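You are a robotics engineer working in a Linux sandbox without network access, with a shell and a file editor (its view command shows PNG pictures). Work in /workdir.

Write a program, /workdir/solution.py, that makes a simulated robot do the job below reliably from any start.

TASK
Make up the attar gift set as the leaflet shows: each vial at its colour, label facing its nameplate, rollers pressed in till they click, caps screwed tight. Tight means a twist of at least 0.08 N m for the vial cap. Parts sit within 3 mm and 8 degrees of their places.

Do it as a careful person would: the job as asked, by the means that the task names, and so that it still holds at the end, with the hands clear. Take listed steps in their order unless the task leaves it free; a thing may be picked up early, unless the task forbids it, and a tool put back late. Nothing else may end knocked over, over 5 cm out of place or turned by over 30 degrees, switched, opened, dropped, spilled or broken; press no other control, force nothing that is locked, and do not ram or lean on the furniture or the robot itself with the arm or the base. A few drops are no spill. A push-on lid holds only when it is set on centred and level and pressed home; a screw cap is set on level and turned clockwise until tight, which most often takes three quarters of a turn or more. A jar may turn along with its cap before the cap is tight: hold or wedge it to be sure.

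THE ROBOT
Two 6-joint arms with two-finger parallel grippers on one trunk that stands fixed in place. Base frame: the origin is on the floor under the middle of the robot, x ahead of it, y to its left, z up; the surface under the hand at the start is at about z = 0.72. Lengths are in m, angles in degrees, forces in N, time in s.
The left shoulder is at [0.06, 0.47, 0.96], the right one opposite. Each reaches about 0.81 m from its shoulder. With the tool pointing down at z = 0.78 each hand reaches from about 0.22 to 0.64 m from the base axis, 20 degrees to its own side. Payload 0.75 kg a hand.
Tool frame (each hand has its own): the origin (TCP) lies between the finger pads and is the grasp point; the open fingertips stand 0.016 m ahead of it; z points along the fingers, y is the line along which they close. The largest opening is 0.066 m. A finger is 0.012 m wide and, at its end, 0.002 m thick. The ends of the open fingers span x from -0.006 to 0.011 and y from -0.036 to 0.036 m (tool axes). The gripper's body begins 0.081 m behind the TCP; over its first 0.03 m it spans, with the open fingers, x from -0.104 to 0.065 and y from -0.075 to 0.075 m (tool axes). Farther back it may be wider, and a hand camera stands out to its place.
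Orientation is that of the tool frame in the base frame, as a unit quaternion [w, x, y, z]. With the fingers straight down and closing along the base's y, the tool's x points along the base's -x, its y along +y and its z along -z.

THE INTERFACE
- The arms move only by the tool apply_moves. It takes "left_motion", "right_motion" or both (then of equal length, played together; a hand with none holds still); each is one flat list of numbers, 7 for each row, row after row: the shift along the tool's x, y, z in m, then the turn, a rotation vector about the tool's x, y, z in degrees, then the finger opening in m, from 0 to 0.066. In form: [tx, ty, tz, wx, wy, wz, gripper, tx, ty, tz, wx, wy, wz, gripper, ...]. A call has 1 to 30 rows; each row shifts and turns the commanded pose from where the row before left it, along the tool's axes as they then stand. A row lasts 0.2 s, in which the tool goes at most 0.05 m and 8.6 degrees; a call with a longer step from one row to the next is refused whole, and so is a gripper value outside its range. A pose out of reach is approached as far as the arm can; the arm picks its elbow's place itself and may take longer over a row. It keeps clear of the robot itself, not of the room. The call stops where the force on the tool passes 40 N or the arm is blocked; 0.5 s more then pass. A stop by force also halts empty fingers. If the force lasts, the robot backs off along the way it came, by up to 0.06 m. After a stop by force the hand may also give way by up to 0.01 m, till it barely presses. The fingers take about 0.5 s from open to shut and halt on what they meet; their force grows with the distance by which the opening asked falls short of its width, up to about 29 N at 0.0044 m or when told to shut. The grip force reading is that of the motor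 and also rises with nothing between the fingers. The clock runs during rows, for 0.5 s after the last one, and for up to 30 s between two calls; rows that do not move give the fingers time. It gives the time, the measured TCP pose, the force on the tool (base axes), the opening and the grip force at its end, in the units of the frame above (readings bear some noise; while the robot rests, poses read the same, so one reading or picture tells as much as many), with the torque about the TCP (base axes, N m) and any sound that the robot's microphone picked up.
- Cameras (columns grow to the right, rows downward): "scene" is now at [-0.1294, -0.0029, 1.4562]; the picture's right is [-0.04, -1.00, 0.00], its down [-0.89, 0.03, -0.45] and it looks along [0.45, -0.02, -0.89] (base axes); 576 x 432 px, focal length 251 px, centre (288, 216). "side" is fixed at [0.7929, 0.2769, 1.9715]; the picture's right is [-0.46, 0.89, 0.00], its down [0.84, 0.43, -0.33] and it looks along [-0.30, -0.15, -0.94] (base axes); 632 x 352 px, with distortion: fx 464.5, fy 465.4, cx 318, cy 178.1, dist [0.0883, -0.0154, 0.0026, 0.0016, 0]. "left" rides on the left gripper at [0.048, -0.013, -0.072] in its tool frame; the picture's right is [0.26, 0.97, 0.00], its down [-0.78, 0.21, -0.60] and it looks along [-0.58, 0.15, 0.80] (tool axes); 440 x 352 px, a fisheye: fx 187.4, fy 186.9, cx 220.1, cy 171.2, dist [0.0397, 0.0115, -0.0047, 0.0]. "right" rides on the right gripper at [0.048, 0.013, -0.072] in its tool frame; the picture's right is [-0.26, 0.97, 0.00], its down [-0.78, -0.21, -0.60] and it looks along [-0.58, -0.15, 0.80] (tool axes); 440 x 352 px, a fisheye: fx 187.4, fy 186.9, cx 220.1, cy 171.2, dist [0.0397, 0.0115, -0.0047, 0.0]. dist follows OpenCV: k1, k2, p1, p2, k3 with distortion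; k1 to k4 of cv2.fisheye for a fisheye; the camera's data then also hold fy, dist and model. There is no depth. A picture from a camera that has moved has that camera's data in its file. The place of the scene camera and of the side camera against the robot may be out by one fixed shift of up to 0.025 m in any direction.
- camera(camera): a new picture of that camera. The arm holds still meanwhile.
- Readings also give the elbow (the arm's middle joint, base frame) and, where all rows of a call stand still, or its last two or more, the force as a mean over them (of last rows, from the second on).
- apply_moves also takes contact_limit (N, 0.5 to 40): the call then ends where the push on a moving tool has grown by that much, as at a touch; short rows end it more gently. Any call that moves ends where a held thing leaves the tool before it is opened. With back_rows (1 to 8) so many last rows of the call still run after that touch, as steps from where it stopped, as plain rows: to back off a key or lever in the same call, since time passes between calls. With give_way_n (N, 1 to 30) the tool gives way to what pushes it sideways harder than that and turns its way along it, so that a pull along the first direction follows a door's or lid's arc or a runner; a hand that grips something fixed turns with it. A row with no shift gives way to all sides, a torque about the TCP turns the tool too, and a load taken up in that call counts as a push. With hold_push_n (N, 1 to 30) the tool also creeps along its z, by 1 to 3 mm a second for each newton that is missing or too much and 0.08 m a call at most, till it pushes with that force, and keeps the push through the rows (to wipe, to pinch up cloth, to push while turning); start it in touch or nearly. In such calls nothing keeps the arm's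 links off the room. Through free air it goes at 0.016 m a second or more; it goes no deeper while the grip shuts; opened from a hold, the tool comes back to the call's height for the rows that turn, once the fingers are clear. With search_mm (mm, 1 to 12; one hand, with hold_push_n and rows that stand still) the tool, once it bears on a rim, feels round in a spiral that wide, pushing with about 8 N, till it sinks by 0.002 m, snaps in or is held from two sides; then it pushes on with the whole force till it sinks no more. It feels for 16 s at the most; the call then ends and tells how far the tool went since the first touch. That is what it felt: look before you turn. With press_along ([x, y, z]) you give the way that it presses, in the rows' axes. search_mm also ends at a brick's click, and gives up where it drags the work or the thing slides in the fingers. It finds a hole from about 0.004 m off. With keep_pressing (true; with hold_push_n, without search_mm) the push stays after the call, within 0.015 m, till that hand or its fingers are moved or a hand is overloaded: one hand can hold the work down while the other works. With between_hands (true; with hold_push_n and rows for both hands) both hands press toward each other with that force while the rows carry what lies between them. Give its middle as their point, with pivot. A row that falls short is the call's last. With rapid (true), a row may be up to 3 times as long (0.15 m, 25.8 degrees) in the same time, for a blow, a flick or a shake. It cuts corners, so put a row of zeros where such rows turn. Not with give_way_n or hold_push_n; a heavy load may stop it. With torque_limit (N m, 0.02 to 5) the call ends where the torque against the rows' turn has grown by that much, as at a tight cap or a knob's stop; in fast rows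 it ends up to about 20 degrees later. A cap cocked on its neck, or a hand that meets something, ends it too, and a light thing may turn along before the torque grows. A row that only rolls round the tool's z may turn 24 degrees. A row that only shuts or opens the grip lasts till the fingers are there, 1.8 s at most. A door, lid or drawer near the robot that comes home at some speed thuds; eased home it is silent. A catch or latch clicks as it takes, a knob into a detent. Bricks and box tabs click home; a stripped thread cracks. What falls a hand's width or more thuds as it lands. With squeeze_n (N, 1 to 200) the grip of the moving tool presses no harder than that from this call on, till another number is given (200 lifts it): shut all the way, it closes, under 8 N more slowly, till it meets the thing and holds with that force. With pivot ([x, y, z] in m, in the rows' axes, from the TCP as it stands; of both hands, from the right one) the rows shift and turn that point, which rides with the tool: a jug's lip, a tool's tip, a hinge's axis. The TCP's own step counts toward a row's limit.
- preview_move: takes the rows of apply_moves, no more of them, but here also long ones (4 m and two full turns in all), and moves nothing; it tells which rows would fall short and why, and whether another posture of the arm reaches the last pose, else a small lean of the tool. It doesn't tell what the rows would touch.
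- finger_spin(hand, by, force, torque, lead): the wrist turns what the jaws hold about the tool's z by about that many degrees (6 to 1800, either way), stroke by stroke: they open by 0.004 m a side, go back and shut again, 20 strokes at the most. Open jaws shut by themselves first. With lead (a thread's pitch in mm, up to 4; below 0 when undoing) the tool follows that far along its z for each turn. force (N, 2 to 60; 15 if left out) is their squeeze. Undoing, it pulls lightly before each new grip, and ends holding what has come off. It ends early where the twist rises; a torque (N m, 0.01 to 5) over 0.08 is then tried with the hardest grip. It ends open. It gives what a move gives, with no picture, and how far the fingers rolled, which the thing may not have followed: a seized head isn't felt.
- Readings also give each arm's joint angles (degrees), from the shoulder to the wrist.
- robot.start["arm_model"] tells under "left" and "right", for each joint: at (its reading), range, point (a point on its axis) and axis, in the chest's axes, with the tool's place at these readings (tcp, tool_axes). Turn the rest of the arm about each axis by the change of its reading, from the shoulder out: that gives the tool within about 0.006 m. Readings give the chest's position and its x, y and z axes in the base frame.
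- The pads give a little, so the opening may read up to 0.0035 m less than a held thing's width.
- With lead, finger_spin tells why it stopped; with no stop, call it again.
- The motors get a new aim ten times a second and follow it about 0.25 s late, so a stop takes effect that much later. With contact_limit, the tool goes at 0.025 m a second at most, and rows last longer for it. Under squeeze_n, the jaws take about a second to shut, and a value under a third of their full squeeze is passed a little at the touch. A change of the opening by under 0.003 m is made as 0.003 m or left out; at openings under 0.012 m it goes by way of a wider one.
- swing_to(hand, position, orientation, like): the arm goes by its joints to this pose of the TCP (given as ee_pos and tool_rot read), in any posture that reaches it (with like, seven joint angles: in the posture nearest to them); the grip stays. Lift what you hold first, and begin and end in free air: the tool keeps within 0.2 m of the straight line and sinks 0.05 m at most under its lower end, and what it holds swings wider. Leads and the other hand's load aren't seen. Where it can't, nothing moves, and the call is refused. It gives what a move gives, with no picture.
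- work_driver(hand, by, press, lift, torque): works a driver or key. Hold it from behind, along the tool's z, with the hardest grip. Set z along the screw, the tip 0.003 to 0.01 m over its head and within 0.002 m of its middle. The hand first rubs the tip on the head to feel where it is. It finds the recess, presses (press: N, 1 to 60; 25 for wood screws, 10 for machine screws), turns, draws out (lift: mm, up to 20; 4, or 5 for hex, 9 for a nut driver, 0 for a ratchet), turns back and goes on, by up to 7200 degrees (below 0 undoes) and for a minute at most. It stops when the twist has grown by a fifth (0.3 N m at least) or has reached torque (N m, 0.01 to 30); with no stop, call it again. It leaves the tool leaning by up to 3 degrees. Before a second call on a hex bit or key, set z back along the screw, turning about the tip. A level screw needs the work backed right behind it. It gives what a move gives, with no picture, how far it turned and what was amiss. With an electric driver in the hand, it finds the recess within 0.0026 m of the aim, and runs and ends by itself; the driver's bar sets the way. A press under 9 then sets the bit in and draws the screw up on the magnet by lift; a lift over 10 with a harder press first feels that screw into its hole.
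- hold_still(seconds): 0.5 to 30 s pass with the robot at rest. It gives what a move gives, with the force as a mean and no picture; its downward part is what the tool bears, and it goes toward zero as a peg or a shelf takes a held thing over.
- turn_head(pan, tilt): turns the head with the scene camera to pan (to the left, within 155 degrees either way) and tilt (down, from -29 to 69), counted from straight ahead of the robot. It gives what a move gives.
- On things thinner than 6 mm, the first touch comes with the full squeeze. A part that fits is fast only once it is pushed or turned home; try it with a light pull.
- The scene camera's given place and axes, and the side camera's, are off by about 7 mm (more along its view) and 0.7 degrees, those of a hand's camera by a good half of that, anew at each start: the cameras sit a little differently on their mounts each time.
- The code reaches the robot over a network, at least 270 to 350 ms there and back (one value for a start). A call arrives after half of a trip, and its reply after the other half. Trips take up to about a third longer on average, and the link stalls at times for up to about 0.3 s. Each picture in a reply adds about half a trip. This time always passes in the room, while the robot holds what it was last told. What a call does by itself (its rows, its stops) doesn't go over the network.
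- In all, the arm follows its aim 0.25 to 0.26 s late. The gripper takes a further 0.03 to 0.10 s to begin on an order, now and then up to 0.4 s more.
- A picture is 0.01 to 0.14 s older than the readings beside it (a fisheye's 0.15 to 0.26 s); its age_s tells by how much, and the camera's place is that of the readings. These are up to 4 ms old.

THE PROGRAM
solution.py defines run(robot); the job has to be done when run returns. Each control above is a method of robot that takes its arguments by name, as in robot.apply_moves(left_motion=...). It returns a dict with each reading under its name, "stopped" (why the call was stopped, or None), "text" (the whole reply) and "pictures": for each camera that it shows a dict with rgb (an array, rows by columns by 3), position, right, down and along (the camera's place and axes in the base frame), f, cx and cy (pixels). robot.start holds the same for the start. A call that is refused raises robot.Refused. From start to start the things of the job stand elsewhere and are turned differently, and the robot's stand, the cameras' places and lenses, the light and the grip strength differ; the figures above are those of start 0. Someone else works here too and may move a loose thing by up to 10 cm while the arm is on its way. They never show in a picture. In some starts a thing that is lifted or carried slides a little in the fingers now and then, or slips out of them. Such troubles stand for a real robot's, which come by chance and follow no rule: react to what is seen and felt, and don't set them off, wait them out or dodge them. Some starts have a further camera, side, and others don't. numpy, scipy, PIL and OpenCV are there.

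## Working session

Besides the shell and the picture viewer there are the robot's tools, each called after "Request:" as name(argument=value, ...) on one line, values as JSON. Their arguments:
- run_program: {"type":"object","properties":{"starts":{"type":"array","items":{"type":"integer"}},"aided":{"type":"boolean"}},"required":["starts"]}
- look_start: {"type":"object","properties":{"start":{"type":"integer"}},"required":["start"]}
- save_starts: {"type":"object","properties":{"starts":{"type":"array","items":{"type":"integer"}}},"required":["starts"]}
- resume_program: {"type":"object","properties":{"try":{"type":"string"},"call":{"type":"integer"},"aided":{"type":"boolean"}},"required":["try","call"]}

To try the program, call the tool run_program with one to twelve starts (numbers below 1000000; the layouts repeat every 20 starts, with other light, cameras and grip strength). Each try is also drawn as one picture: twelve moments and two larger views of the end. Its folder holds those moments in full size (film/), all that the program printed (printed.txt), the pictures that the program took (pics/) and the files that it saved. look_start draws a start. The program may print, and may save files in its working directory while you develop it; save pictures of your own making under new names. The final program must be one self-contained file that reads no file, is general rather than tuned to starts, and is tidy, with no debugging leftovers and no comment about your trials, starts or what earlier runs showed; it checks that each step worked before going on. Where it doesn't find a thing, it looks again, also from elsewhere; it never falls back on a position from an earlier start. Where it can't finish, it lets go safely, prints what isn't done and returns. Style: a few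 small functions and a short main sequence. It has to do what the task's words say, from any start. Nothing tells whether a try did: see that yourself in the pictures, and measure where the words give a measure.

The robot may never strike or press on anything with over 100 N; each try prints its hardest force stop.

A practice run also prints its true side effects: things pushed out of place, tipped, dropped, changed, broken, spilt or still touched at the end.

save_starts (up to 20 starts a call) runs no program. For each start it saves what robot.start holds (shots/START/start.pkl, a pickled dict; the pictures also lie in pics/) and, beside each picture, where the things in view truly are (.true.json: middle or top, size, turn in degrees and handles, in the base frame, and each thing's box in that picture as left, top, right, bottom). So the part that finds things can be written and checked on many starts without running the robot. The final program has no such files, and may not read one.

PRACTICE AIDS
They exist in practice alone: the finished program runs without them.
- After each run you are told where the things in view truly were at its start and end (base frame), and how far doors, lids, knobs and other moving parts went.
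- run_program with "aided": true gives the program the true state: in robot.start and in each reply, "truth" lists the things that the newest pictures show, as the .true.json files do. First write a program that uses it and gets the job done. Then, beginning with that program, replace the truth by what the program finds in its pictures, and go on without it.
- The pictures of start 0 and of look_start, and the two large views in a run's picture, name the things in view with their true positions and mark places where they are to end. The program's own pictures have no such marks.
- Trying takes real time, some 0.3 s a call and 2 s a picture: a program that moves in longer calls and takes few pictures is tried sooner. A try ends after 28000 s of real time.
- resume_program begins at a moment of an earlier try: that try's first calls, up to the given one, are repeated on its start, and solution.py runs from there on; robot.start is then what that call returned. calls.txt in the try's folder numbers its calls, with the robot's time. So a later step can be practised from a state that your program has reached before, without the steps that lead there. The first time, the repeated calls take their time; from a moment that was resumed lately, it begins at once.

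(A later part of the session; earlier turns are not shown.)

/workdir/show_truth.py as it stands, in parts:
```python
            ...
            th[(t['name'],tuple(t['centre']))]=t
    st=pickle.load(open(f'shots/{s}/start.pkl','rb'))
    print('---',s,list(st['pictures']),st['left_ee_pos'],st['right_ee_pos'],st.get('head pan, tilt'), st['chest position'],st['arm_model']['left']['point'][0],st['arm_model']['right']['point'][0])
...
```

View /workdir/v/a.png

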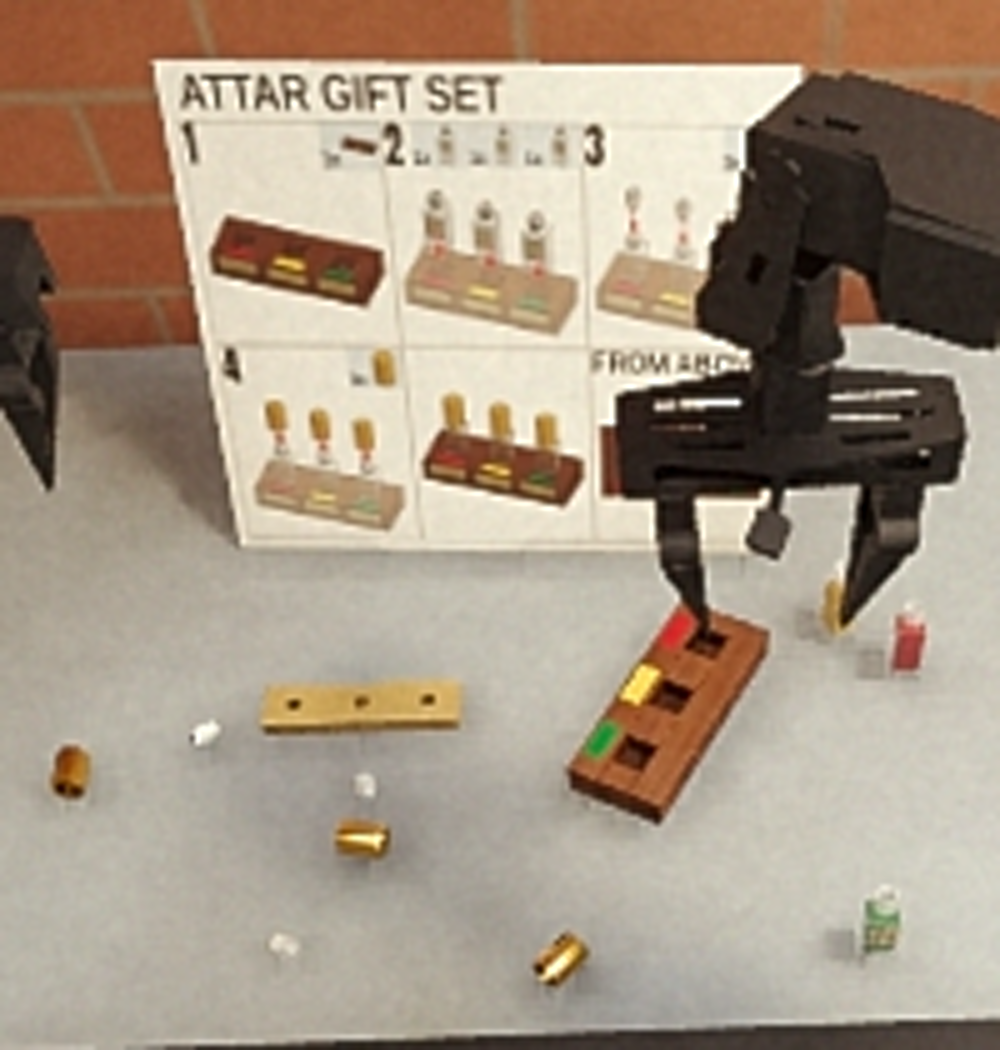

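View /workdir/v/b.png

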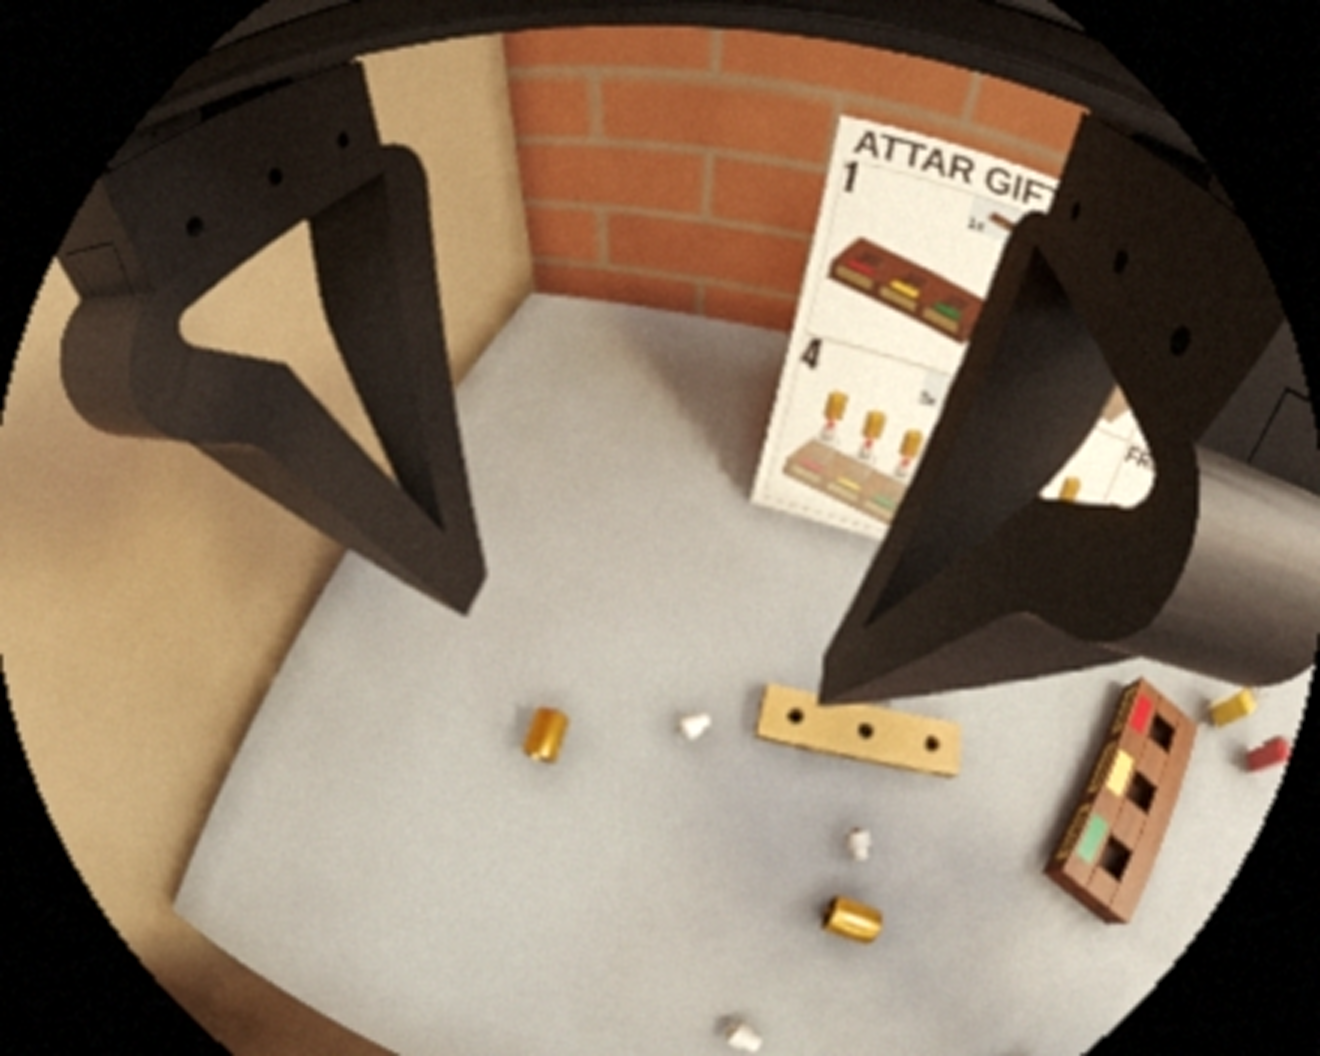

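Request:
look_start(start=5)

```text
t: 0.0
left_ee_pos: [0.3732, 0.2428, 0.9879]
left_tool_rot: [-0.005, 0.001, 1.0, 0.005]
left_contact_force: [0.0, -0.3, -0.2]
left_wrist_torque: [0.01, 0.01, 0.01]
left_opening: 0.0661
left_finger_force: 0.1
left_joint angles: [36.0, 7.2, 0.0, 94.8, -0.1, 78.8, 35.9]
left_elbow: [0.138, 0.4131, 1.25]
right_ee_pos: [0.4531, -0.7116, 0.9285]
right_tool_rot: [-0.01, 0.002, 1.0, 0.006]
right_contact_force: [0.4, -0.3, -0.2]
right_wrist_torque: [-0.01, 0.01, -0.01]
right_opening: 0.0661
right_finger_force: 0.1
right_joint angles: [-31.6, 24.2, 0.0, 81.6, 0.0, 75.6, -31.4]
right_elbow: [0.2111, -0.5631, 1.209]
chest position: [0.0, 0.0001, 0.96]
chest axes: [[1.0, 0.0004, 0.0], [-0.0004, 1.0, 0.0], [0.0, 0.0, 1.0]]
head pan, tilt: [-7.9, 56.7]
pictures: runs/002_start5/pics/000_scene.png, runs/002_start5/pics/000_right.png, runs/002_start5/pics/000_left.png, runs/002_start5/pics/000_side.png
```

```bash
cd /workdir; cat > mont.py <<'E'
import pickle, cv2, numpy as np, sys
def st(s): return pickle.load(open(f'shots/{s}/start.pkl','rb'))
ims=[]
for s in range(20):
    im=st(s)['pictures']['scene']['rgb'][:,:,::-1].copy()
    cv2.putText(im,str(s),(5,25),0,1,(0,255,0),2)
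    ims.append(cv2.resize(im,None,fx=0.66,fy=0.66,interpolation=cv2.INTER_AREA))
    print(s, {c:(p['rgb'].shape,p['f'],p.get('model'),p['position'].round(2).tolist()) for c,p in st(s)['pictures'].items() if c in('scene','side')}, st(s)['pictures']['left']['rgb'].shape, st(s)['pictures']['left']['f'])
cv2.imwrite('v/a.png',np.vstack([np.hstack(ims[i:i+4]) for i in range(0,20,4)]))
E
python3 mont.py
```

```text
0 {'scene': ((432, 576, 3), 250.6, None, [-0.13, -0.0, 1.46]), 'side': ((352, 632, 3), 464.5, 'radial', [0.79, 0.28, 1.97])} (352, 440, 3) 187.4
1 {'scene': ((432, 576, 3), 230.0, None, [-0.1, 0.01, 1.49]), 'side': ((352, 632, 3), 464.5, 'radial', [0.02, -3.28, 1.46])} (352, 440, 3) 187.4
2 {'scene': ((432, 576, 3), 593.5, None, [0.7, 0.01, 2.2]), 'side': ((352, 632, 3), 464.5, 'radial', [-0.11, -2.09, 1.33])} (352, 440, 3) 187.4
3 {'scene': ((432, 576, 3), 215.5, None, [-0.13, 0.04, 1.47]), 'side': ((352, 632, 3), 464.5, 'radial', [0.78, 0.42, 1.94])} (352, 440, 3) 187.4
4 {'scene': ((432, 576, 3), 274.3, None, [-0.13, -0.02, 1.46]), 'side': ((352, 632, 3), 464.5, 'radial', [0.42, -1.7, 1.55])} (352, 440, 3) 187.4
5 {'scene': ((432, 576, 3), 247.9, None, [-0.12, -0.01, 1.47]), 'side': ((352, 632, 3), 464.5, 'radial', [0.71, -1.41, 1.18])} (352, 440, 3) 187.4
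6 {'scene': ((432, 576, 3), 223.7, None, [-0.11, -0.02, 1.48]), 'side': ((352, 632, 3), 464.5, 'radial', [0.63, -1.49, 1.38])} (352, 440, 3) 187.4
7 {'scene': ((432, 576, 3), 266.1, None, [-0.12, 0.01, 1.46]), 'side': ((352, 632, 3), 464.5, 'radial', [0.81, 0.05, 2.02])} (352, 440, 3) 187.4
8 {'scene': ((432, 576, 3), 236.4, None, [-0.13, -0.01, 1.46]), 'side': ((352, 632, 3), 464.5, 'radial', [0.56, -1.45, 1.51])} (352, 440, 3) 187.4
9 {'scene': ((432, 576, 3), 259.9, None, [-0.13, 0.01, 1.45]), 'side': ((352, 632, 3), 464.5, 'radial', [0.77, -0.1, 2.06])} (352, 440, 3) 187.4
10 {'scene': ((432, 576, 3), 224.3, None, [-0.13, 0.03, 1.46]), 'side': ((352, 632, 3), 464.5, 'radial', [0.54, -1.62, 1.23])} (352, 440, 3) 187.4
11 {'scene': ((432, 576, 3), 593.5, None, [0.63, -1.54, 1.41]), 'side': ((352, 632, 3), 464.5, 'radial', [-0.73, -1.92, 2.06])} (352, 440, 3) 187.4
12 {'scene': ((432, 576, 3), 277.4, None, [-0.11, 0.0, 1.47]), 'side': ((352, 632, 3), 464.5, 'radial', [0.43, -1.58, 1.65])} (352, 440, 3) 187.4
13 {'scene': ((432, 576, 3), 248.2, None, [-0.11, 0.0, 1.48]), 'side': ((352, 632, 3), 464.5, 'radial', [0.48, -1.61, 1.25])} (352, 440, 3) 187.4
14 {'scene': ((432, 576, 3), 593.5, None, [0.81, -0.33, 2.03]), 'side': ((352, 632, 3), 365.9, 'radial', [-0.57, -2.55, 1.41])} (352, 440, 3) 187.4
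15 {'scene': ((432, 576, 3), 593.5, None, [0.8, -0.65, 1.88]), 'side': ((352, 632, 3), 464.5, 'radial', [-0.46, -2.42, 1.41])} (352, 440, 3) 187.4
16 {'scene': ((432, 576, 3), 593.5, None, [0.73, 0.05, 2.13]), 'side': ((352, 632, 3), 464.5, 'radial', [-0.52, -2.52, 1.34])} (352, 440, 3) 187.4
17 {'scene': ((432, 576, 3), 593.5, None, [0.63, -0.14, 2.27]), 'side': ((352, 632, 3), 464.5, 'radial', [-0.22, -2.04, 1.51])} (352, 440, 3) 187.4
18 {'scene': ((432, 576, 3), 593.5, None, [0.73, -1.41, 1.39]), 'side': ((352, 632, 3), 464.5, 'radial', [-0.5, -2.88, 1.57])} (352, 440, 3) 187.4
19 {'scene': ((432, 576, 3), 227.5, None, [-0.11, 0.01, 1.48]), 'side': ((352, 632, 3), 464.5, 'radial', [0.75, -0.27, 2.1])} (352, 440, 3) 187.4
```

View /workdir/v/a.png

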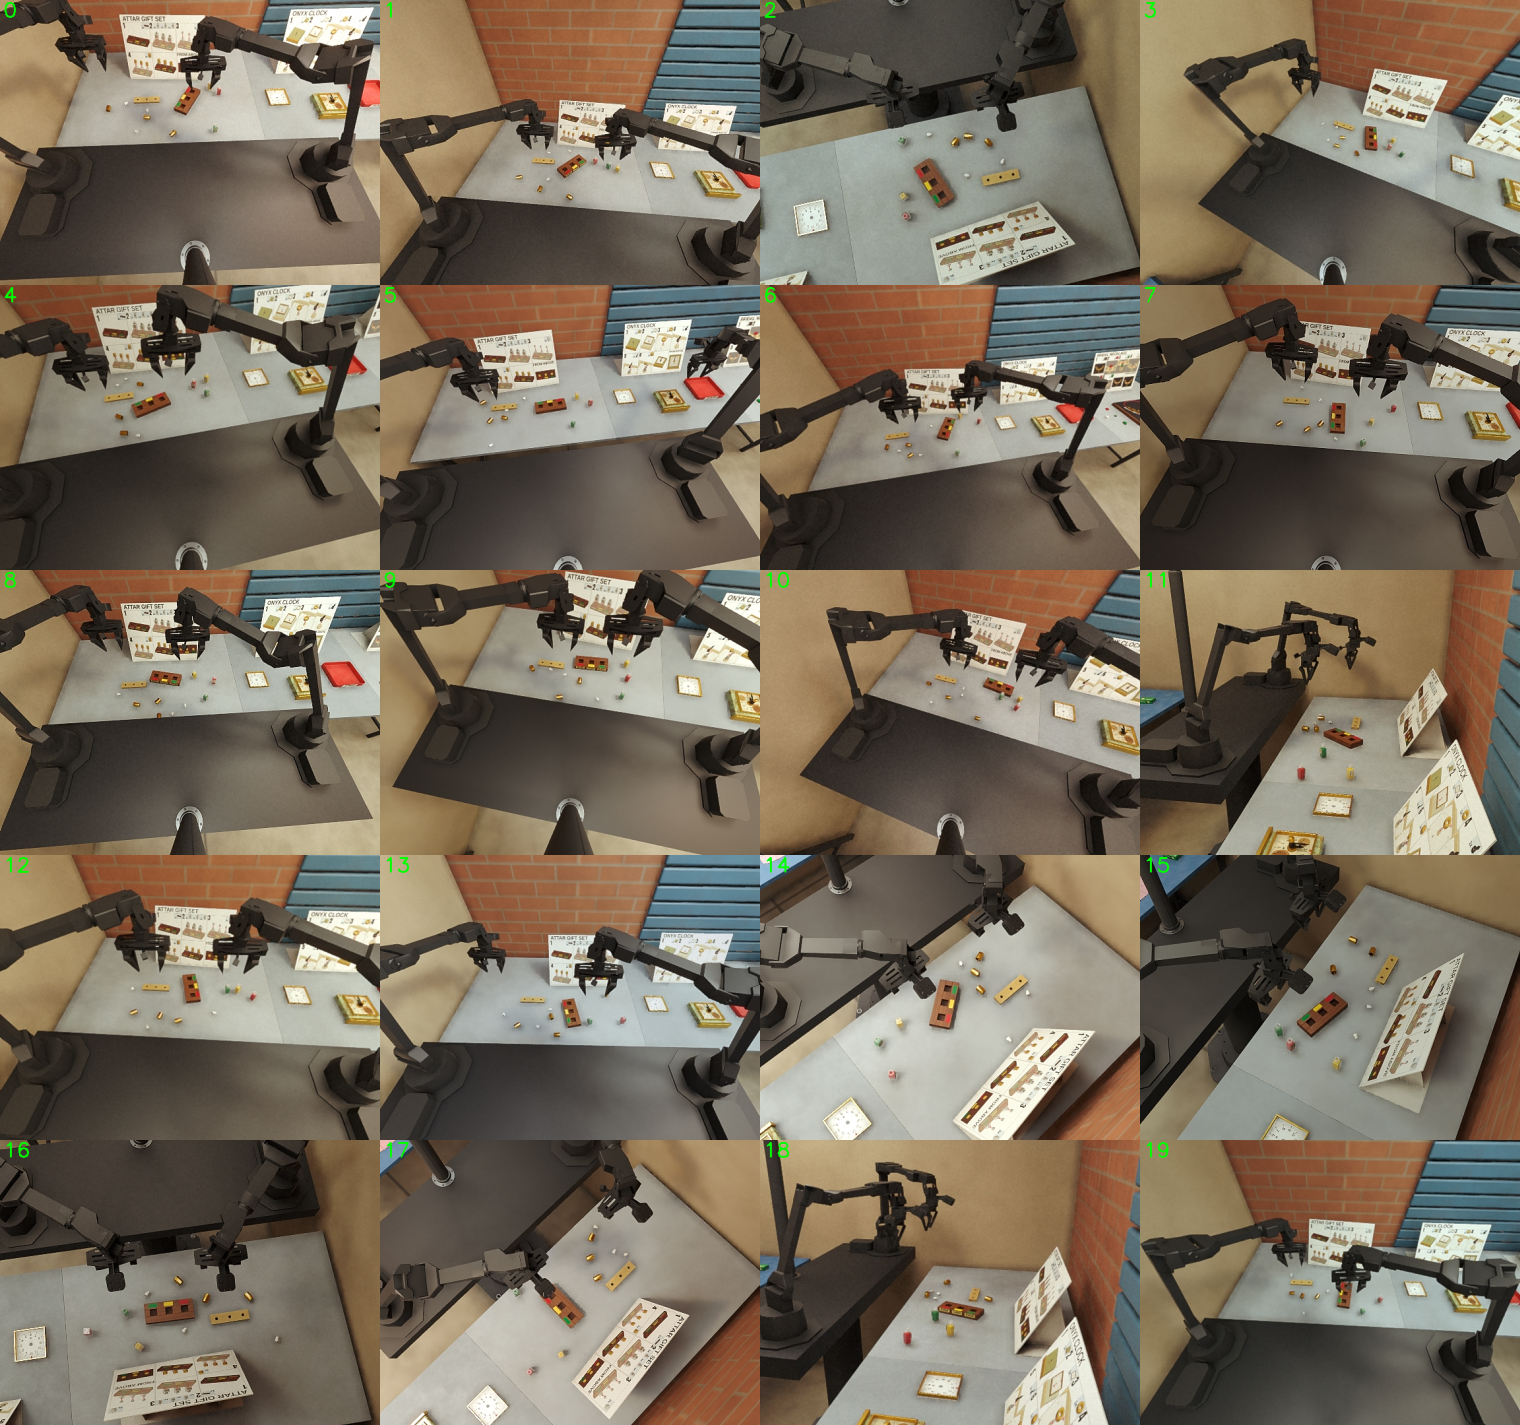

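View /workdir/runs/002_start5/pics/000_side.png

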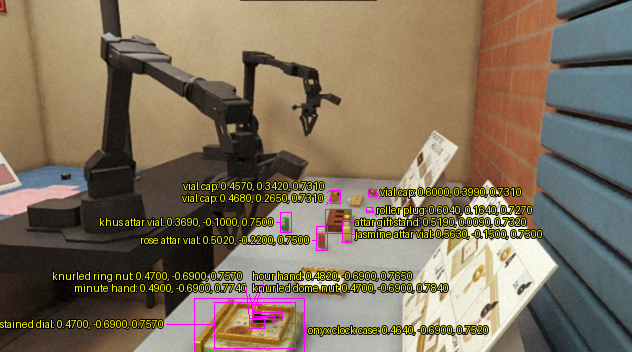

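```bash
cd /workdir; python3 -c "
import pickle,cv2,numpy as np
def st(s): return pickle.load(open(f'shots/{s}/start.pkl','rb'))
a=st(11)['pictures']['scene']['rgb'][:,:,::-1]
b=st(16)['pictures']['scene']['rgb'][:,:,::-1]
cv2.imwrite('v/a.png',np.vstack([cv2.resize(a[50:350],None,fx=2.2,fy=2.2,interpolation=cv2.INTER_CUBIC),cv2.resize(b[130:],None,fx=2.2,fy=2.2,interpolation=cv2.INTER_CUBIC)]))
"
```

```text
(no output)
```

View /workdir/v/a.png

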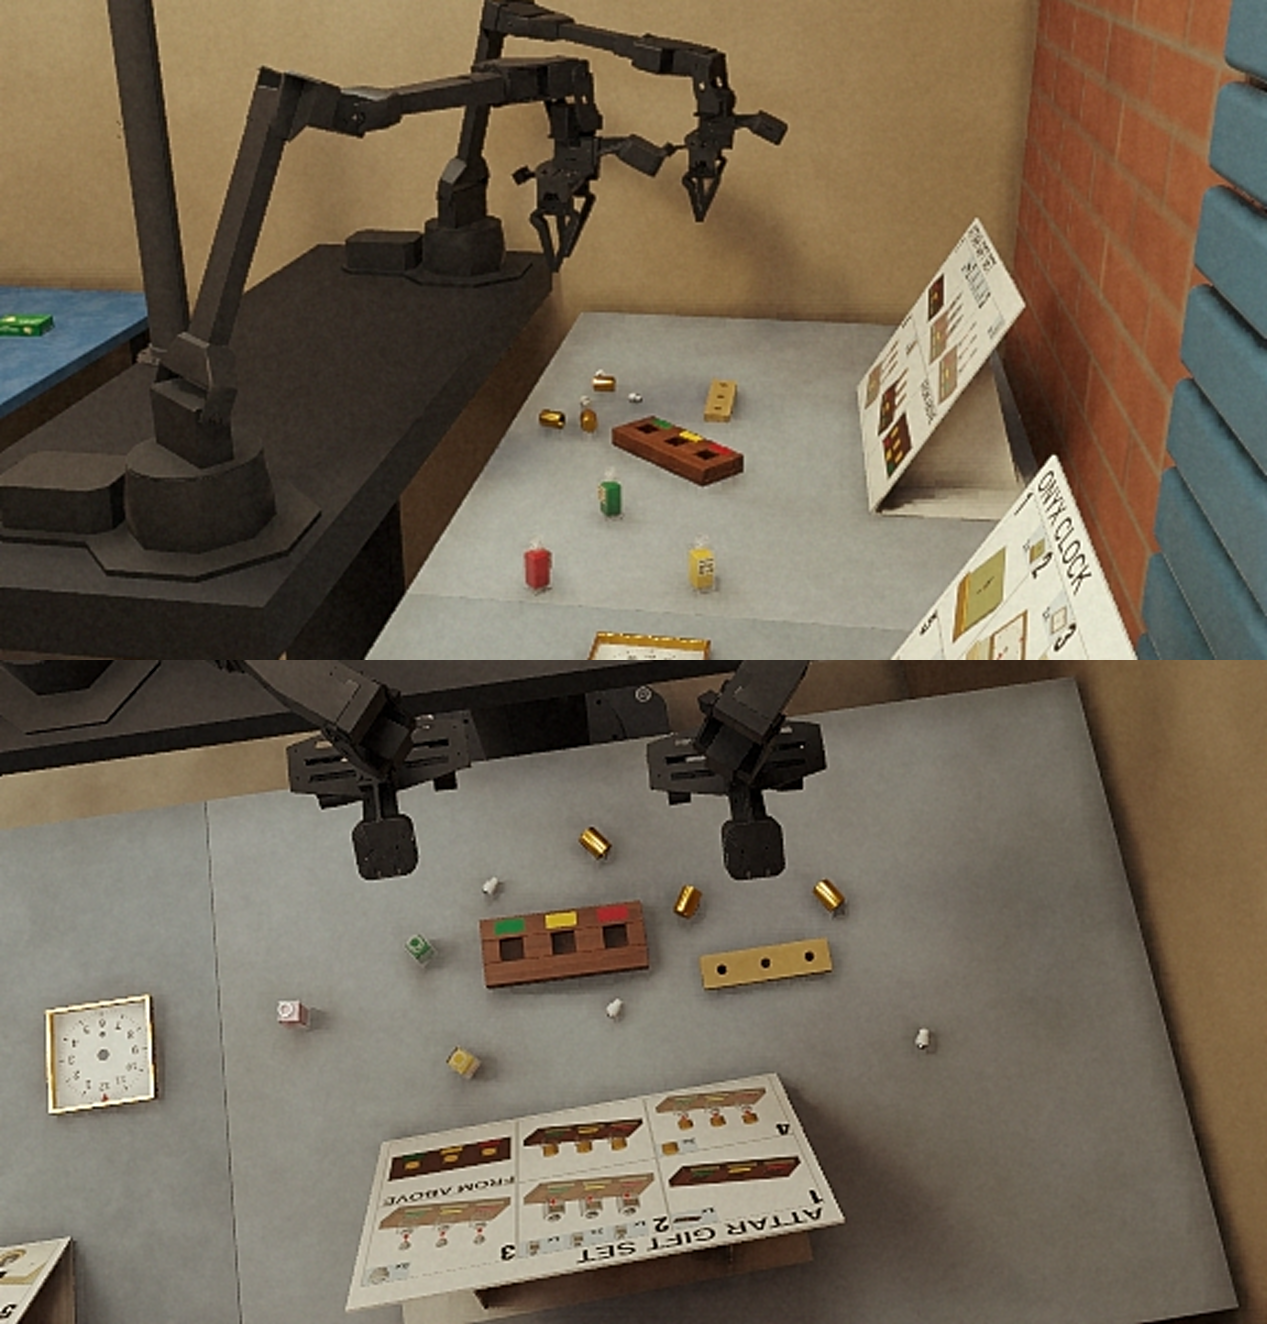

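```bash
cd /workdir; cat > solution.py <<'E'
import numpy as np, pickle
from scipy.spatial.transform import Rotation as Rot
LOG=[]
def pose(r,h):
    q=r[h+'_tool_rot']; return np.array(r[h+'_ee_pos']),Rot.from_quat([q[1],q[2],q[3],q[0]]).as_matrix()
DOWN=np.diag([-1.,1,-1])
def run(robot):
    cmd={h:pose(robot.start,h) for h in('left','right')}
    print(robot.start.get('truth'))
    def move(h,p,R,g=0.066,**kw):
        p0,R0=cmd[h]; p=np.array(p,float)
        w=Rot.from_matrix(R0.T@R).as_rotvec()
        n=int(max(1,np.ceil(np.linalg.norm(p-p0)/0.03),np.ceil(np.degrees(np.linalg.norm(w))/8)))
        rows=[];Rc=R0
        for i in range(n):
            rows+=list(Rc.T@(p-p0)/n)+list(np.degrees(w)/n)+[g]
            Rc=Rc@Rot.from_rotvec(w/n).as_matrix()
        r=robot.apply_moves(**{h+'_motion':[float(x) for x in rows]},**kw)
        cmd[h]=(p,R)
        pm,Rm=pose(r,h)
        print(h,'t',r['t'],'cmd',p.round(4),'err mm',((pm-p)*1000).round(1),'deg',np.degrees(Rot.from_matrix(Rm@R.T).as_rotvec()).round(2),r[h+'_contact_force'],r[h+'_opening'],r['stopped'],list(r['pictures']))
        return r
    def cam(h):
        r=robot.camera(camera=h); LOG.append(r); return r
    r=move('left',[0.40,0.216,0.86],DOWN); print(r['text']); print(r.keys())
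    r=cam('left'); print(r['text']); print(r.keys())
    move('left',[0.40,0.216,0.80],DOWN); cam('left')
    move('left',[0.40,0.216,0.77],DOWN); cam('left')
    move('left',[0.40,0.216,0.77],DOWN)
    for i in range(5): move('left',[0.40+0.001*(i+1),0.216,0.77],DOWN)
    for i in range(8): move('left',[0.405-0.001*(i+1),0.216,0.77],DOWN)
    for i in range(5): move('left',[0.397,0.216+0.001*(i+1),0.77],DOWN)
    for i in range(8): move('left',[0.397,0.221-0.001*(i+1),0.77],DOWN)
    for i in range(8): move('left',[0.397,0.213,0.77+0.001*(i+1)],DOWN)
    for i in range(8): move('left',[0.397,0.213,0.778-0.001*(i+1)],DOWN)
    move('left',[0.397,0.213,0.80],DOWN,0.03); cam('left')
    move('left',[0.397,0.213,0.80],DOWN,0.0); cam('left')
    move('left',[0.38,0.35,0.95],DOWN)
    move('right',[0.50,0.0,0.90],DOWN); cam('right')
    move('right',[0.50,0.0,0.80],DOWN); cam('right')
    move('right',[0.50,0.0,0.86],DOWN)
    move('right',[0.53,-0.15,0.86],DOWN); cam('right')
    move('right',[0.53,-0.15,0.82],DOWN); cam('right')
    move('right',[0.33,-0.124,0.84],DOWN); cam('right')
    move('right',[0.30,-0.124,0.81],DOWN); cam('right')
    R=Rot.from_euler('z',60,degrees=True).as_matrix()@DOWN
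    move('right',[0.30,-0.124,0.9],DOWN)
    move('right',[0.50,0.03,0.84],R); cam('right')
    R=Rot.from_euler('z',-120,degrees=True).as_matrix()@DOWN
    move('right',[0.50,0.03,0.84],DOWN)
    move('right',[0.46,-0.03,0.82],R); cam('right')
    pickle.dump(LOG,open('log.pkl','wb'))
E
```

```text
(no output)
```

Request:
run_program(starts=[0], aided=true)

```text
start 0: the program ran to its end; ended at 83 s after 73 calls; force stops 0; side effects: none; picture: runs/003_start0/film.png
truly, at the start (base frame, m): attar gift stand middle [0.485, 0.003, 0.732], turned 151.0 degrees; rose attar vial middle [0.527, -0.17, 0.75], turned 91.0 degrees; jasmine attar vial middle [0.567, -0.124, 0.75], turned 30.0 degrees; khus attar vial middle [0.291, -0.124, 0.75], turned -87.0 degrees; roller plug middle [0.428, 0.218, 0.727], turned -162.0 degrees; vial cap middle [0.281, 0.079, 0.731], turned 138.0 degrees; roller plug middle [0.479, 0.336, 0.727], turned -47.0 degrees; vial cap middle [0.38, 0.214, 0.731], turned 80.0 degrees; roller plug middle [0.3, 0.26, 0.727], turned -111.0 degrees; vial cap middle [0.446, 0.422, 0.731], turned -178.0 degrees; leaflet middle [0.751, 0.118, 0.853], turned -94.0 degrees
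truly, at the end (base frame, m): attar gift stand middle [0.485, 0.003, 0.732], turned 151.0 degrees; rose attar vial middle [0.527, -0.17, 0.75], turned 91.0 degrees; jasmine attar vial middle [0.567, -0.124, 0.75], turned 30.0 degrees; khus attar vial middle [0.291, -0.124, 0.75], turned -87.0 degrees; roller plug middle [0.428, 0.218, 0.727], turned -162.0 degrees; vial cap middle [0.281, 0.079, 0.731], turned 138.0 degrees; roller plug middle [0.479, 0.336, 0.727], turned -47.0 degrees; vial cap middle [0.35, 0.252, 0.732], turned -76.0 degrees; roller plug middle [0.3, 0.26, 0.727], turned -111.0 degrees; vial cap middle [0.446, 0.422, 0.731], turned -178.0 degrees; leaflet middle [0.751, 0.118, 0.853], turned -94.0 degrees
 err mm [-2.8  4.7 -8.8] deg [1.03 0.92 0.11] [-0.3, 0.8, -4.2] 0.066 None []
left t 44.5 cmd [0.397 0.213 0.776] err mm [-2.8  4.7 -7.8] deg [1.03 0.92 0.11] [-0.6, 1.1, -3.5] 0.066 None []
left t 45.5 cmd [0.397 0.213 0.775] err mm [-2.8  4.7 -6.8] deg [1.03 0.92 0.11] [-1.1, 0.7, -3.0] 0.066 None []
left t 46.6 cmd [0.397 0.213 0.774] err mm [-2.4  4.4 -5.8] deg [0.92 0.69 0.11] [-1.4, 0.9, -1.7] 0.066 None []
left t 47.6 cmd [0.397 0.213 0.773] err mm [-1.8  3.8 -5. ] deg [0.8  0.46 0.11] [1.1, -0.5, -1.1] 0.066 None []
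left t 48.7 cmd [0.397 0.213 0.772] err mm [-1.7  3.7 -4. ] deg [0.8  0.46 0.11] [-1.5, 0.8, -1.2] 0.066 None []
left t 49.7 cmd [0.397 0.213 0.771] err mm [-1.3  3.4 -3. ] deg [0.69 0.46 0.11] [-2.8, 1.3, -0.9] 0.066 None []
left t 50.7 cmd [0.397 0.213 0.77 ] err mm [-0.4  2.8 -2.1] deg [0.57 0.23 0.11] [-1.8, 1.6, -0.1] 0.066 None []
left t 52.0 cmd [0.397 0.213 0.8  ] err mm [-2.4  4.5 -9.4] deg [0.92 0.69 0.11] [0.0, -0.1, -4.0] 0.03 None []
left t 53.8 cmd [0.397 0.213 0.8  ] err mm [-2.3  4.4 -8.9] deg [0.92 0.57 0.11] [1.7, -1.8, -4.1] 0.0 None []
left t 56.5 cmd [0.38 0.35 0.95] err mm [ 1.4 -1.  -5.1] deg [0.11 0.11 0.  ] [3.7, -2.1, -1.8] 0.0659 None []
right t 58.1 cmd [0.5 0.  0.9] err mm [-72.1 -23.3  35.2] deg [-0.34  0.23  0.11] [-1.7, -2.7, 0.0] 0.066 None []
right t 60.4 cmd [0.5 0.  0.8] err mm [-71.1 -22.3  35.6] deg [-0.11  0.    0.23] [2.9, 3.2, 1.4] 0.066 None []
right t 62.1 cmd [0.5  0.   0.86] err mm [-74.  -25.5  15.6] deg [-1.6   1.15  0.11] [1.0, 0.7, -3.0] 0.066 None []
right t 64.1 cmd [ 0.53 -0.15  0.86] err mm [-71.4 -23.   24.2] deg [-0.69  1.15  0.  ] [8.6, 5.7, 0.1] 0.066 None []
right t 65.9 cmd [ 0.53 -0.15  0.82] err mm [-71.  -22.6  38.3] deg [ 0.34 -0.11  0.11] [1.8, 0.2, 2.6] 0.066 None []
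right t 68.5 cmd [ 0.33  -0.124  0.84 ] err mm [-70.8 -23.4  31.7] deg [-0.57  0.46  0.23] [2.9, 6.0, -1.2] 0.066 None []
right t 70.3 cmd [ 0.3   -0.124  0.81 ] err mm [-70.7 -22.8  37.9] deg [ 0.23 -0.23  0.11] [0.8, 2.1, 2.3] 0.066 None []
right t 72.2 cmd [ 0.3   -0.124  0.9  ] err mm [-73.1 -27.4  27.6] deg [-0.92  0.46  0.  ] [-0.4, -0.2, -4.8] 0.066 None []
right t 75.1 cmd [0.5  0.03 0.84] err mm [-78.9 -29.2  35.9] deg [-0.21  0.14 -2.1 ] [-3.9, -4.9, 0.8] 0.066 None []
right t 77.9 cmd [0.5  0.03 0.84] err mm [-80.5 -31.4  21.3] deg [-1.26  0.92 -1.6 ] [2.3, 3.7, -2.1] 0.066 None []
right t 81.8 cmd [ 0.46 -0.03  0.82] err mm [-83.1 -29.1  25.6] deg [-1.17  0.65 -1.59] [6.5, 8.1, -1.1] 0.066 None []
```

```bash
cd /workdir/runs/003_start0; ls . pics film; cut -c1-220 printed.txt | head -80; head -20 calls.txt | cut -c1-200
```

```text
.:
calls.txt
film
film.png
log.pkl
pics
printed.txt
solution.py

film:
00_0s.png
01_6s.png
02_17s.png
03_22s.png
04_27s.png
05_37s.png
06_42s.png
07_54s.png
08_60s.png
09_66s.png
10_78s.png
11_83s.png

pics:
000_left.json
000_left.png
000_right.json
000_right.png
000_scene.json
000_scene.png
000_side.json
000_side.png
002_left.json
002_left.png
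004_left.json
004_left.png
007_left.json
007_left.png
060_left.json
060_left.png
063_left.json
063_left.png
066_right.json
066_right.png
069_right.json
069_right.png
072_right.json
072_right.png
075_right.json
075_right.png
077_right.json
077_right.png
079_right.json
079_right.png
083_right.json
083_right.png
087_right.json
087_right.png
[{'name': 'attar gift stand', 'centre': [0.485, 0.003, 0.732], 'size': [0.176, 0.072, 0.024], 'yaw': 151.0, 'tilt': 0, 'foot_top_z': [0.72, 0.744]}, {'name': 'rose attar vial', 'centre': [0.527, -0.17, 0.75], 'size': [0.
left t 2.1 cmd [0.4   0.216 0.86 ] err mm [-1.5  2.4  0.9] deg [ 0.46  0.34 -0.11] [-4.4, 3.9, 1.3] 0.066 None []
t: 2.1
left_ee_pos: [0.3985, 0.2184, 0.8609]
left_tool_rot: [-0.003, 0.001, 1.0, 0.004]
left_contact_force: [-4.4, 3.9, 1.3]
left_wrist_torque: [0.05, 0.13, 0.05]
left_opening: 0.066
left_finger_force: 0.1
left_joint angles: [36.7, 21.9, 0.0, 99.4, -0.2, 59.3, 36.7]
left_elbow: [0.1939, 0.37, 1.2159]
right_ee_pos: [0.3478, -0.0495, 0.9683]
right_tool_rot: [-0.005, -0.002, 1.0, -0.009]
right_contact_force: [-1.7, -3.0, -1.7]
right_wrist_torque: [0.13, -0.14, 0.01]
right_opening: 0.066
right_finger_force: 0.0
right_joint angles: [55.6, 33.1, 0.0, 58.9, 0.0, 89.2, 55.4]
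right_elbow: [0.1811, -0.2939, 1.1789]
left joints allow a turn about the tool's z of: [210.0, -130.0]
chest position: [0.0, 0.0, 0.9598]
chest axes: [[1.0, 0.0, 0.0], [0.0, 1.0, 0.0], [0.0, 0.0, 1.0]]
head pan, tilt: [-2.1, 63.3]
dict_keys(['stopped', 'text', 't', 'left_ee_pos', 'left_tool_rot', 'left_contact_force', 'left_wrist_torque', 'left_opening', 'left_finger_force', 'left_joint angles', 'left_elbow', 'right_ee_pos', 'right_tool_rot', 'rig
taken
dict_keys(['stopped', 'text', 'taken', 'truth', 'pictures'])
left t 3.8 cmd [0.4   0.216 0.8  ] err mm [ 3.8 -1.1  5.5] deg [-0.11 -0.34  0.  ] [0.8, -1.0, 2.1] 0.066 None []
left t 5.5 cmd [0.4   0.216 0.77 ] err mm [ 4.2 -1.6  5.6] deg [-0.11 -0.46  0.  ] [0.4, -0.6, 1.3] 0.066 None []
left t 7.0 cmd [0.4   0.216 0.77 ] err mm [ 4.3 -1.7  5.2] deg [-0.11 -0.46  0.  ] [1.5, -0.3, 2.6] 0.066 None []
left t 8.0 cmd [0.401 0.216 0.77 ] err mm [ 3.1 -1.3  3.9] deg [ 0.   -0.34  0.  ] [-0.7, 1.3, 2.5] 0.066 None []
left t 9.1 cmd [0.402 0.216 0.77 ] err mm [ 1.9 -1.2  3.5] deg [ 0.   -0.34  0.  ] [-2.4, 1.0, 2.4] 0.066 None []
left t 10.1 cmd [0.403 0.216 0.77 ] err mm [ 0.5 -0.5  2.8] deg [ 0.23 -0.23 -0.11] [-5.2, 3.4, 1.5] 0.066 None []
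left t 11.2 cmd [0.404 0.216 0.77 ] err mm [ 0.3 -0.5  2.8] deg [ 0.11 -0.46 -0.11] [-2.7, 1.0, 2.5] 0.066 None []
left t 12.2 cmd [0.405 0.216 0.77 ] err mm [-0.9 -0.3  2. ] deg [ 0.11 -0.34 -0.11] [-4.8, 3.9, 1.4] 0.066 None []
left t 13.3 cmd [0.404 0.216 0.77 ] err mm [ 0.1 -0.3  2. ] deg [ 0.11 -0.34 -0.11] [-4.7, 2.8, 1.7] 0.066 None []
left t 14.4 cmd [0.403 0.216 0.77 ] err mm [ 1.1 -0.3  2. ] deg [ 0.11 -0.34 -0.11] [-2.1, 1.9, 1.1] 0.066 None []
left t 15.5 cmd [0.402 0.216 0.77 ] err mm [ 2.3 -0.4  2. ] deg [ 0.11 -0.34 -0.11] [0.1, 0.2, 1.8] 0.066 None []
left t 16.5 cmd [0.401 0.216 0.77 ] err mm [ 3.5 -0.6  1.8] deg [ 0.   -0.34  0.  ] [2.2, -1.6, 0.7] 0.066 None []
left t 17.6 cmd [0.4   0.216 0.77 ] err mm [ 3.7 -0.1  1. ] deg [ 0.11 -0.34  0.11] [3.2, -1.7, 0.7] 0.066 None []
left t 18.6 cmd [0.399 0.216 0.77 ] err mm [3.8 0.6 0.2] deg [ 0.23 -0.34  0.11] [2.4, -2.2, -0.2] 0.066 None []
left t 19.6 cmd [0.398 0.216 0.77 ] err mm [ 3.2  0.8 -1. ] deg [ 0.34 -0.11  0.11] [3.8, -2.7, -0.8] 0.066 None []
left t 20.6 cmd [0.397 0.216 0.77 ] err mm [ 2.9  1.7 -1.7] deg [0.34 0.   0.11] [4.4, -2.0, -1.7] 0.066 None []
left t 21.7 cmd [0.397 0.217 0.77 ] err mm [ 1.7  1.  -2.4] deg [0.34 0.11 0.11] [4.1, -3.5, -2.8] 0.066 None []
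left t 22.8 cmd [0.397 0.218 0.77 ] err mm [ 1.8  0.  -2.4] deg [0.34 0.   0.11] [4.2, -2.1, -0.2] 0.066 None []
left t 23.8 cmd [0.397 0.219 0.77 ] err mm [ 0.9 -0.3 -3.3] deg [0.46 0.11 0.  ] [4.4, -3.6, -2.4] 0.066 None []
left t 24.9 cmd [0.397 0.22  0.77 ] err mm [ 0.5 -0.8 -3.6] deg [0.46 0.23 0.  ] [3.7, -4.8, -2.6] 0.066 None []
left t 25.9 cmd [0.397 0.221 0.77 ] err mm [ 0.1 -0.4 -4.3] deg [ 0.57  0.34 -0.11] [5.3, -3.9, -2.5] 0.066 None []
left t 26.9 cmd [0.397 0.22  0.77 ] err mm [ 0.5  1.  -4.4] deg [0.57 0.34 0.  ] [4.5, -3.2, -2.3] 0.066 None []
left t 27.9 cmd [0.397 0.219 0.77 ] err mm [ 0.5  2.  -4.4] deg [0.57 0.34 0.  ] [5.0, -2.0, -2.0] 0.066 None []
left t 28.9 cmd [0.397 0.218 0.77 ] err mm [ 0.5  3.  -4.4] deg [0.57 0.34 0.11] [2.0, -0.9, -2.9] 0.066 None []
left t 30.0 cmd [0.397 0.217 0.77 ] err mm [ 0.   3.2 -4.4] deg [0.57 0.34 0.11] [0.0, -0.2, -2.2] 0.066 None []
left t 31.0 cmd [0.397 0.216 0.77 ] err mm [-0.4  4.  -4.3] deg [0.57 0.34 0.11] [-1.2, 1.3, -1.8] 0.066 None []
left t 32.0 cmd [0.397 0.215 0.77 ] err mm [-1.3  3.9 -4.3] deg [0.57 0.34 0.11] [-2.5, 2.7, -1.6] 0.066 None []
left t 33.1 cmd [0.397 0.214 0.77 ] err mm [-0.9  3.8 -3.5] deg [0.57 0.23 0.11] [-2.2, 1.7, -0.4] 0.066 None []
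left t 34.1 cmd [0.397 0.213 0.77 ] err mm [-0.6  3.5 -2.9] deg [0.46 0.23 0.11] [-2.4, 2.6, -0.9] 0.066 None []
left t 35.1 cmd [0.397 0.213 0.771] err mm [-0.6  3.5 -3.9] deg [0.46 0.23 0.11] [-2.3, 1.9, -1.7] 0.066 None []
left t 36.2 cmd [0.397 0.213 0.772] err mm [-1.1  3.3 -4.9] deg [0.57 0.34 0.11] [-2.0, 1.7, -1.2] 0.066 None []
left t 37.2 cmd [0.397 0.213 0.773] err mm [-1.5  3.7 -5.4] deg [0.69 0.46 0.11] [-2.6, 0.7, -1.3] 0.066 None []
left t 38.2 cmd [0.397 0.213 0.774] err mm [-1.5  3.7 -6.4] deg [0.69 0.46 0.11] [-2.3, 1.2, -2.5] 0.066 None []
left t 39.2 cmd [0.397 0.213 0.775] err mm [-1.8  3.9 -7.4] deg [0.8  0.46 0.11] [0.0, 0.0, -2.4] 0.066 None []
left t 40.2 cmd [0.397 0.213 0.776] err mm [-2.3  4.2 -8.6] deg [0.92 0.69 0.11] [-1.5, 0.6, -3.7] 0.066 None []
left t 41.2 cmd [0.397 0.213 0.777] err mm [-2.7  4.5 -9.6] deg [1.03 0.8  0.11] [-0.4, 0.4, -4.2] 0.066 None []
left t 42.4 cmd [0.397 0.213 0.778] err mm [ -2.8   4.6 -10.1] deg [1.03 0.92 0.11] [1.5, 0.0, -4.5] 0.066 None []
left t 43.5 cmd [0.397 0.213 0.777] err mm [-2.8  4.7 -8.8] deg [1.03 0.92 0.11] [-0.3, 0.8, -4.2] 0.066 None []
left t 44.5 cmd [0.397 0.213 0.776] err mm [-2.8  4.7 -7.8] deg [1.03 0.92 0.11] [-0.6, 1.1, -3.5] 0.066 None []
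left t 45.5 cmd [0.397 0.213 0.775] err mm [-2.8  4.7 -6.8] deg [1.03 0.92 0.11] [-1.1, 0.7, -3.0] 0.066 None []
left t 46.6 cmd [0.397 0.213 0.774] err mm [-2.4  4.4 -5.8] deg [0.92 0.69 0.11] [-1.4, 0.9, -1.7] 0.066 None []
left t 47.6 cmd [0.397 0.213 0.773] err mm [-1.8  3.8 -5. ] deg [0.8  0.46 0.11] [1.1, -0.5, -1.1] 0.066 None []
left t 48.7 cmd [0.397 0.213 0.772] err mm [-1.7  3.7 -4. ] deg [0.8  0.46 0.11] [-1.5, 0.8, -1.2] 0.066 None []
left t 49.7 cmd [0.397 0.213 0.771] err mm [-1.3  3.4 -3. ] deg [0.69 0.46 0.11] [-2.8, 1.3, -0.9] 0.066 None []
left t 50.7 cmd [0.397 0.213 0.77 ] err mm [-0.4  2.8 -2.1] deg [0.57 0.23 0.11] [-1.8, 1.6, -0.1] 0.066 None []
left t 52.0 cmd [0.397 0.213 0.8  ] err mm [-2.4  4.5 -9.4] deg [0.92 0.69 0.11] [0.0, -0.1, -4.0] 0.03 None []
left t 53.8 cmd [0.397 0.213 0.8  ] err mm [-2.3  4.4 -8.9] deg [0.92 0.57 0.11] [1.7, -1.8, -4.1] 0.0 None []
left t 56.5 cmd [0.38 0.35 0.95] err mm [ 1.4 -1.  -5.1] deg [0.11 0.11 0.  ] [3.7, -2.1, -1.8] 0.0659 None []
right t 58.1 cmd [0.5 0.  0.9] err mm [-72.1 -23.3  35.2] deg [-0.34  0.23  0.11] [-1.7, -2.7, 0.0] 0.066 None []
right t 60.4 cmd [0.5 0.  0.8] err mm [-71.1 -22.3  35.6] deg [-0.11  0.    0.23] [2.9, 3.2, 1.4] 0.066 None []
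right t 62.1 cmd [0.5  0.   0.86] err mm [-74.  -25.5  15.6] deg [-1.6   1.15  0.11] [1.0, 0.7, -3.0] 0.066 None []
right t 64.1 cmd [ 0.53 -0.15  0.86] err mm [-71.4 -23.   24.2] deg [-0.69  1.15  0.  ] [8.6, 5.7, 0.1] 0.066 None []
right t 65.9 cmd [ 0.53 -0.15  0.82] err mm [-71.  -22.6  38.3] deg [ 0.34 -0.11  0.11] [1.8, 0.2, 2.6] 0.066 None []
right t 68.5 cmd [ 0.33  -0.124  0.84 ] err mm [-70.8 -23.4  31.7] deg [-0.57  0.46  0.23] [2.9, 6.0, -1.2] 0.066 None []
1 2.1 s apply_moves
2 2.4 s camera
3 3.8 s apply_moves
4 4.1 s camera
5 5.5 s apply_moves
6 5.8 s camera
7 7.0 s apply_moves
8 8.0 s apply_moves
9 9.1 s apply_moves
10 10.1 s apply_moves
11 11.2 s apply_moves
12 12.2 s apply_moves
13 13.3 s apply_moves
14 14.4 s apply_moves
15 15.5 s apply_moves
16 16.5 s apply_moves
17 17.6 s apply_moves
18 18.6 s apply_moves
19 19.6 s apply_moves
20 20.6 s apply_moves
```

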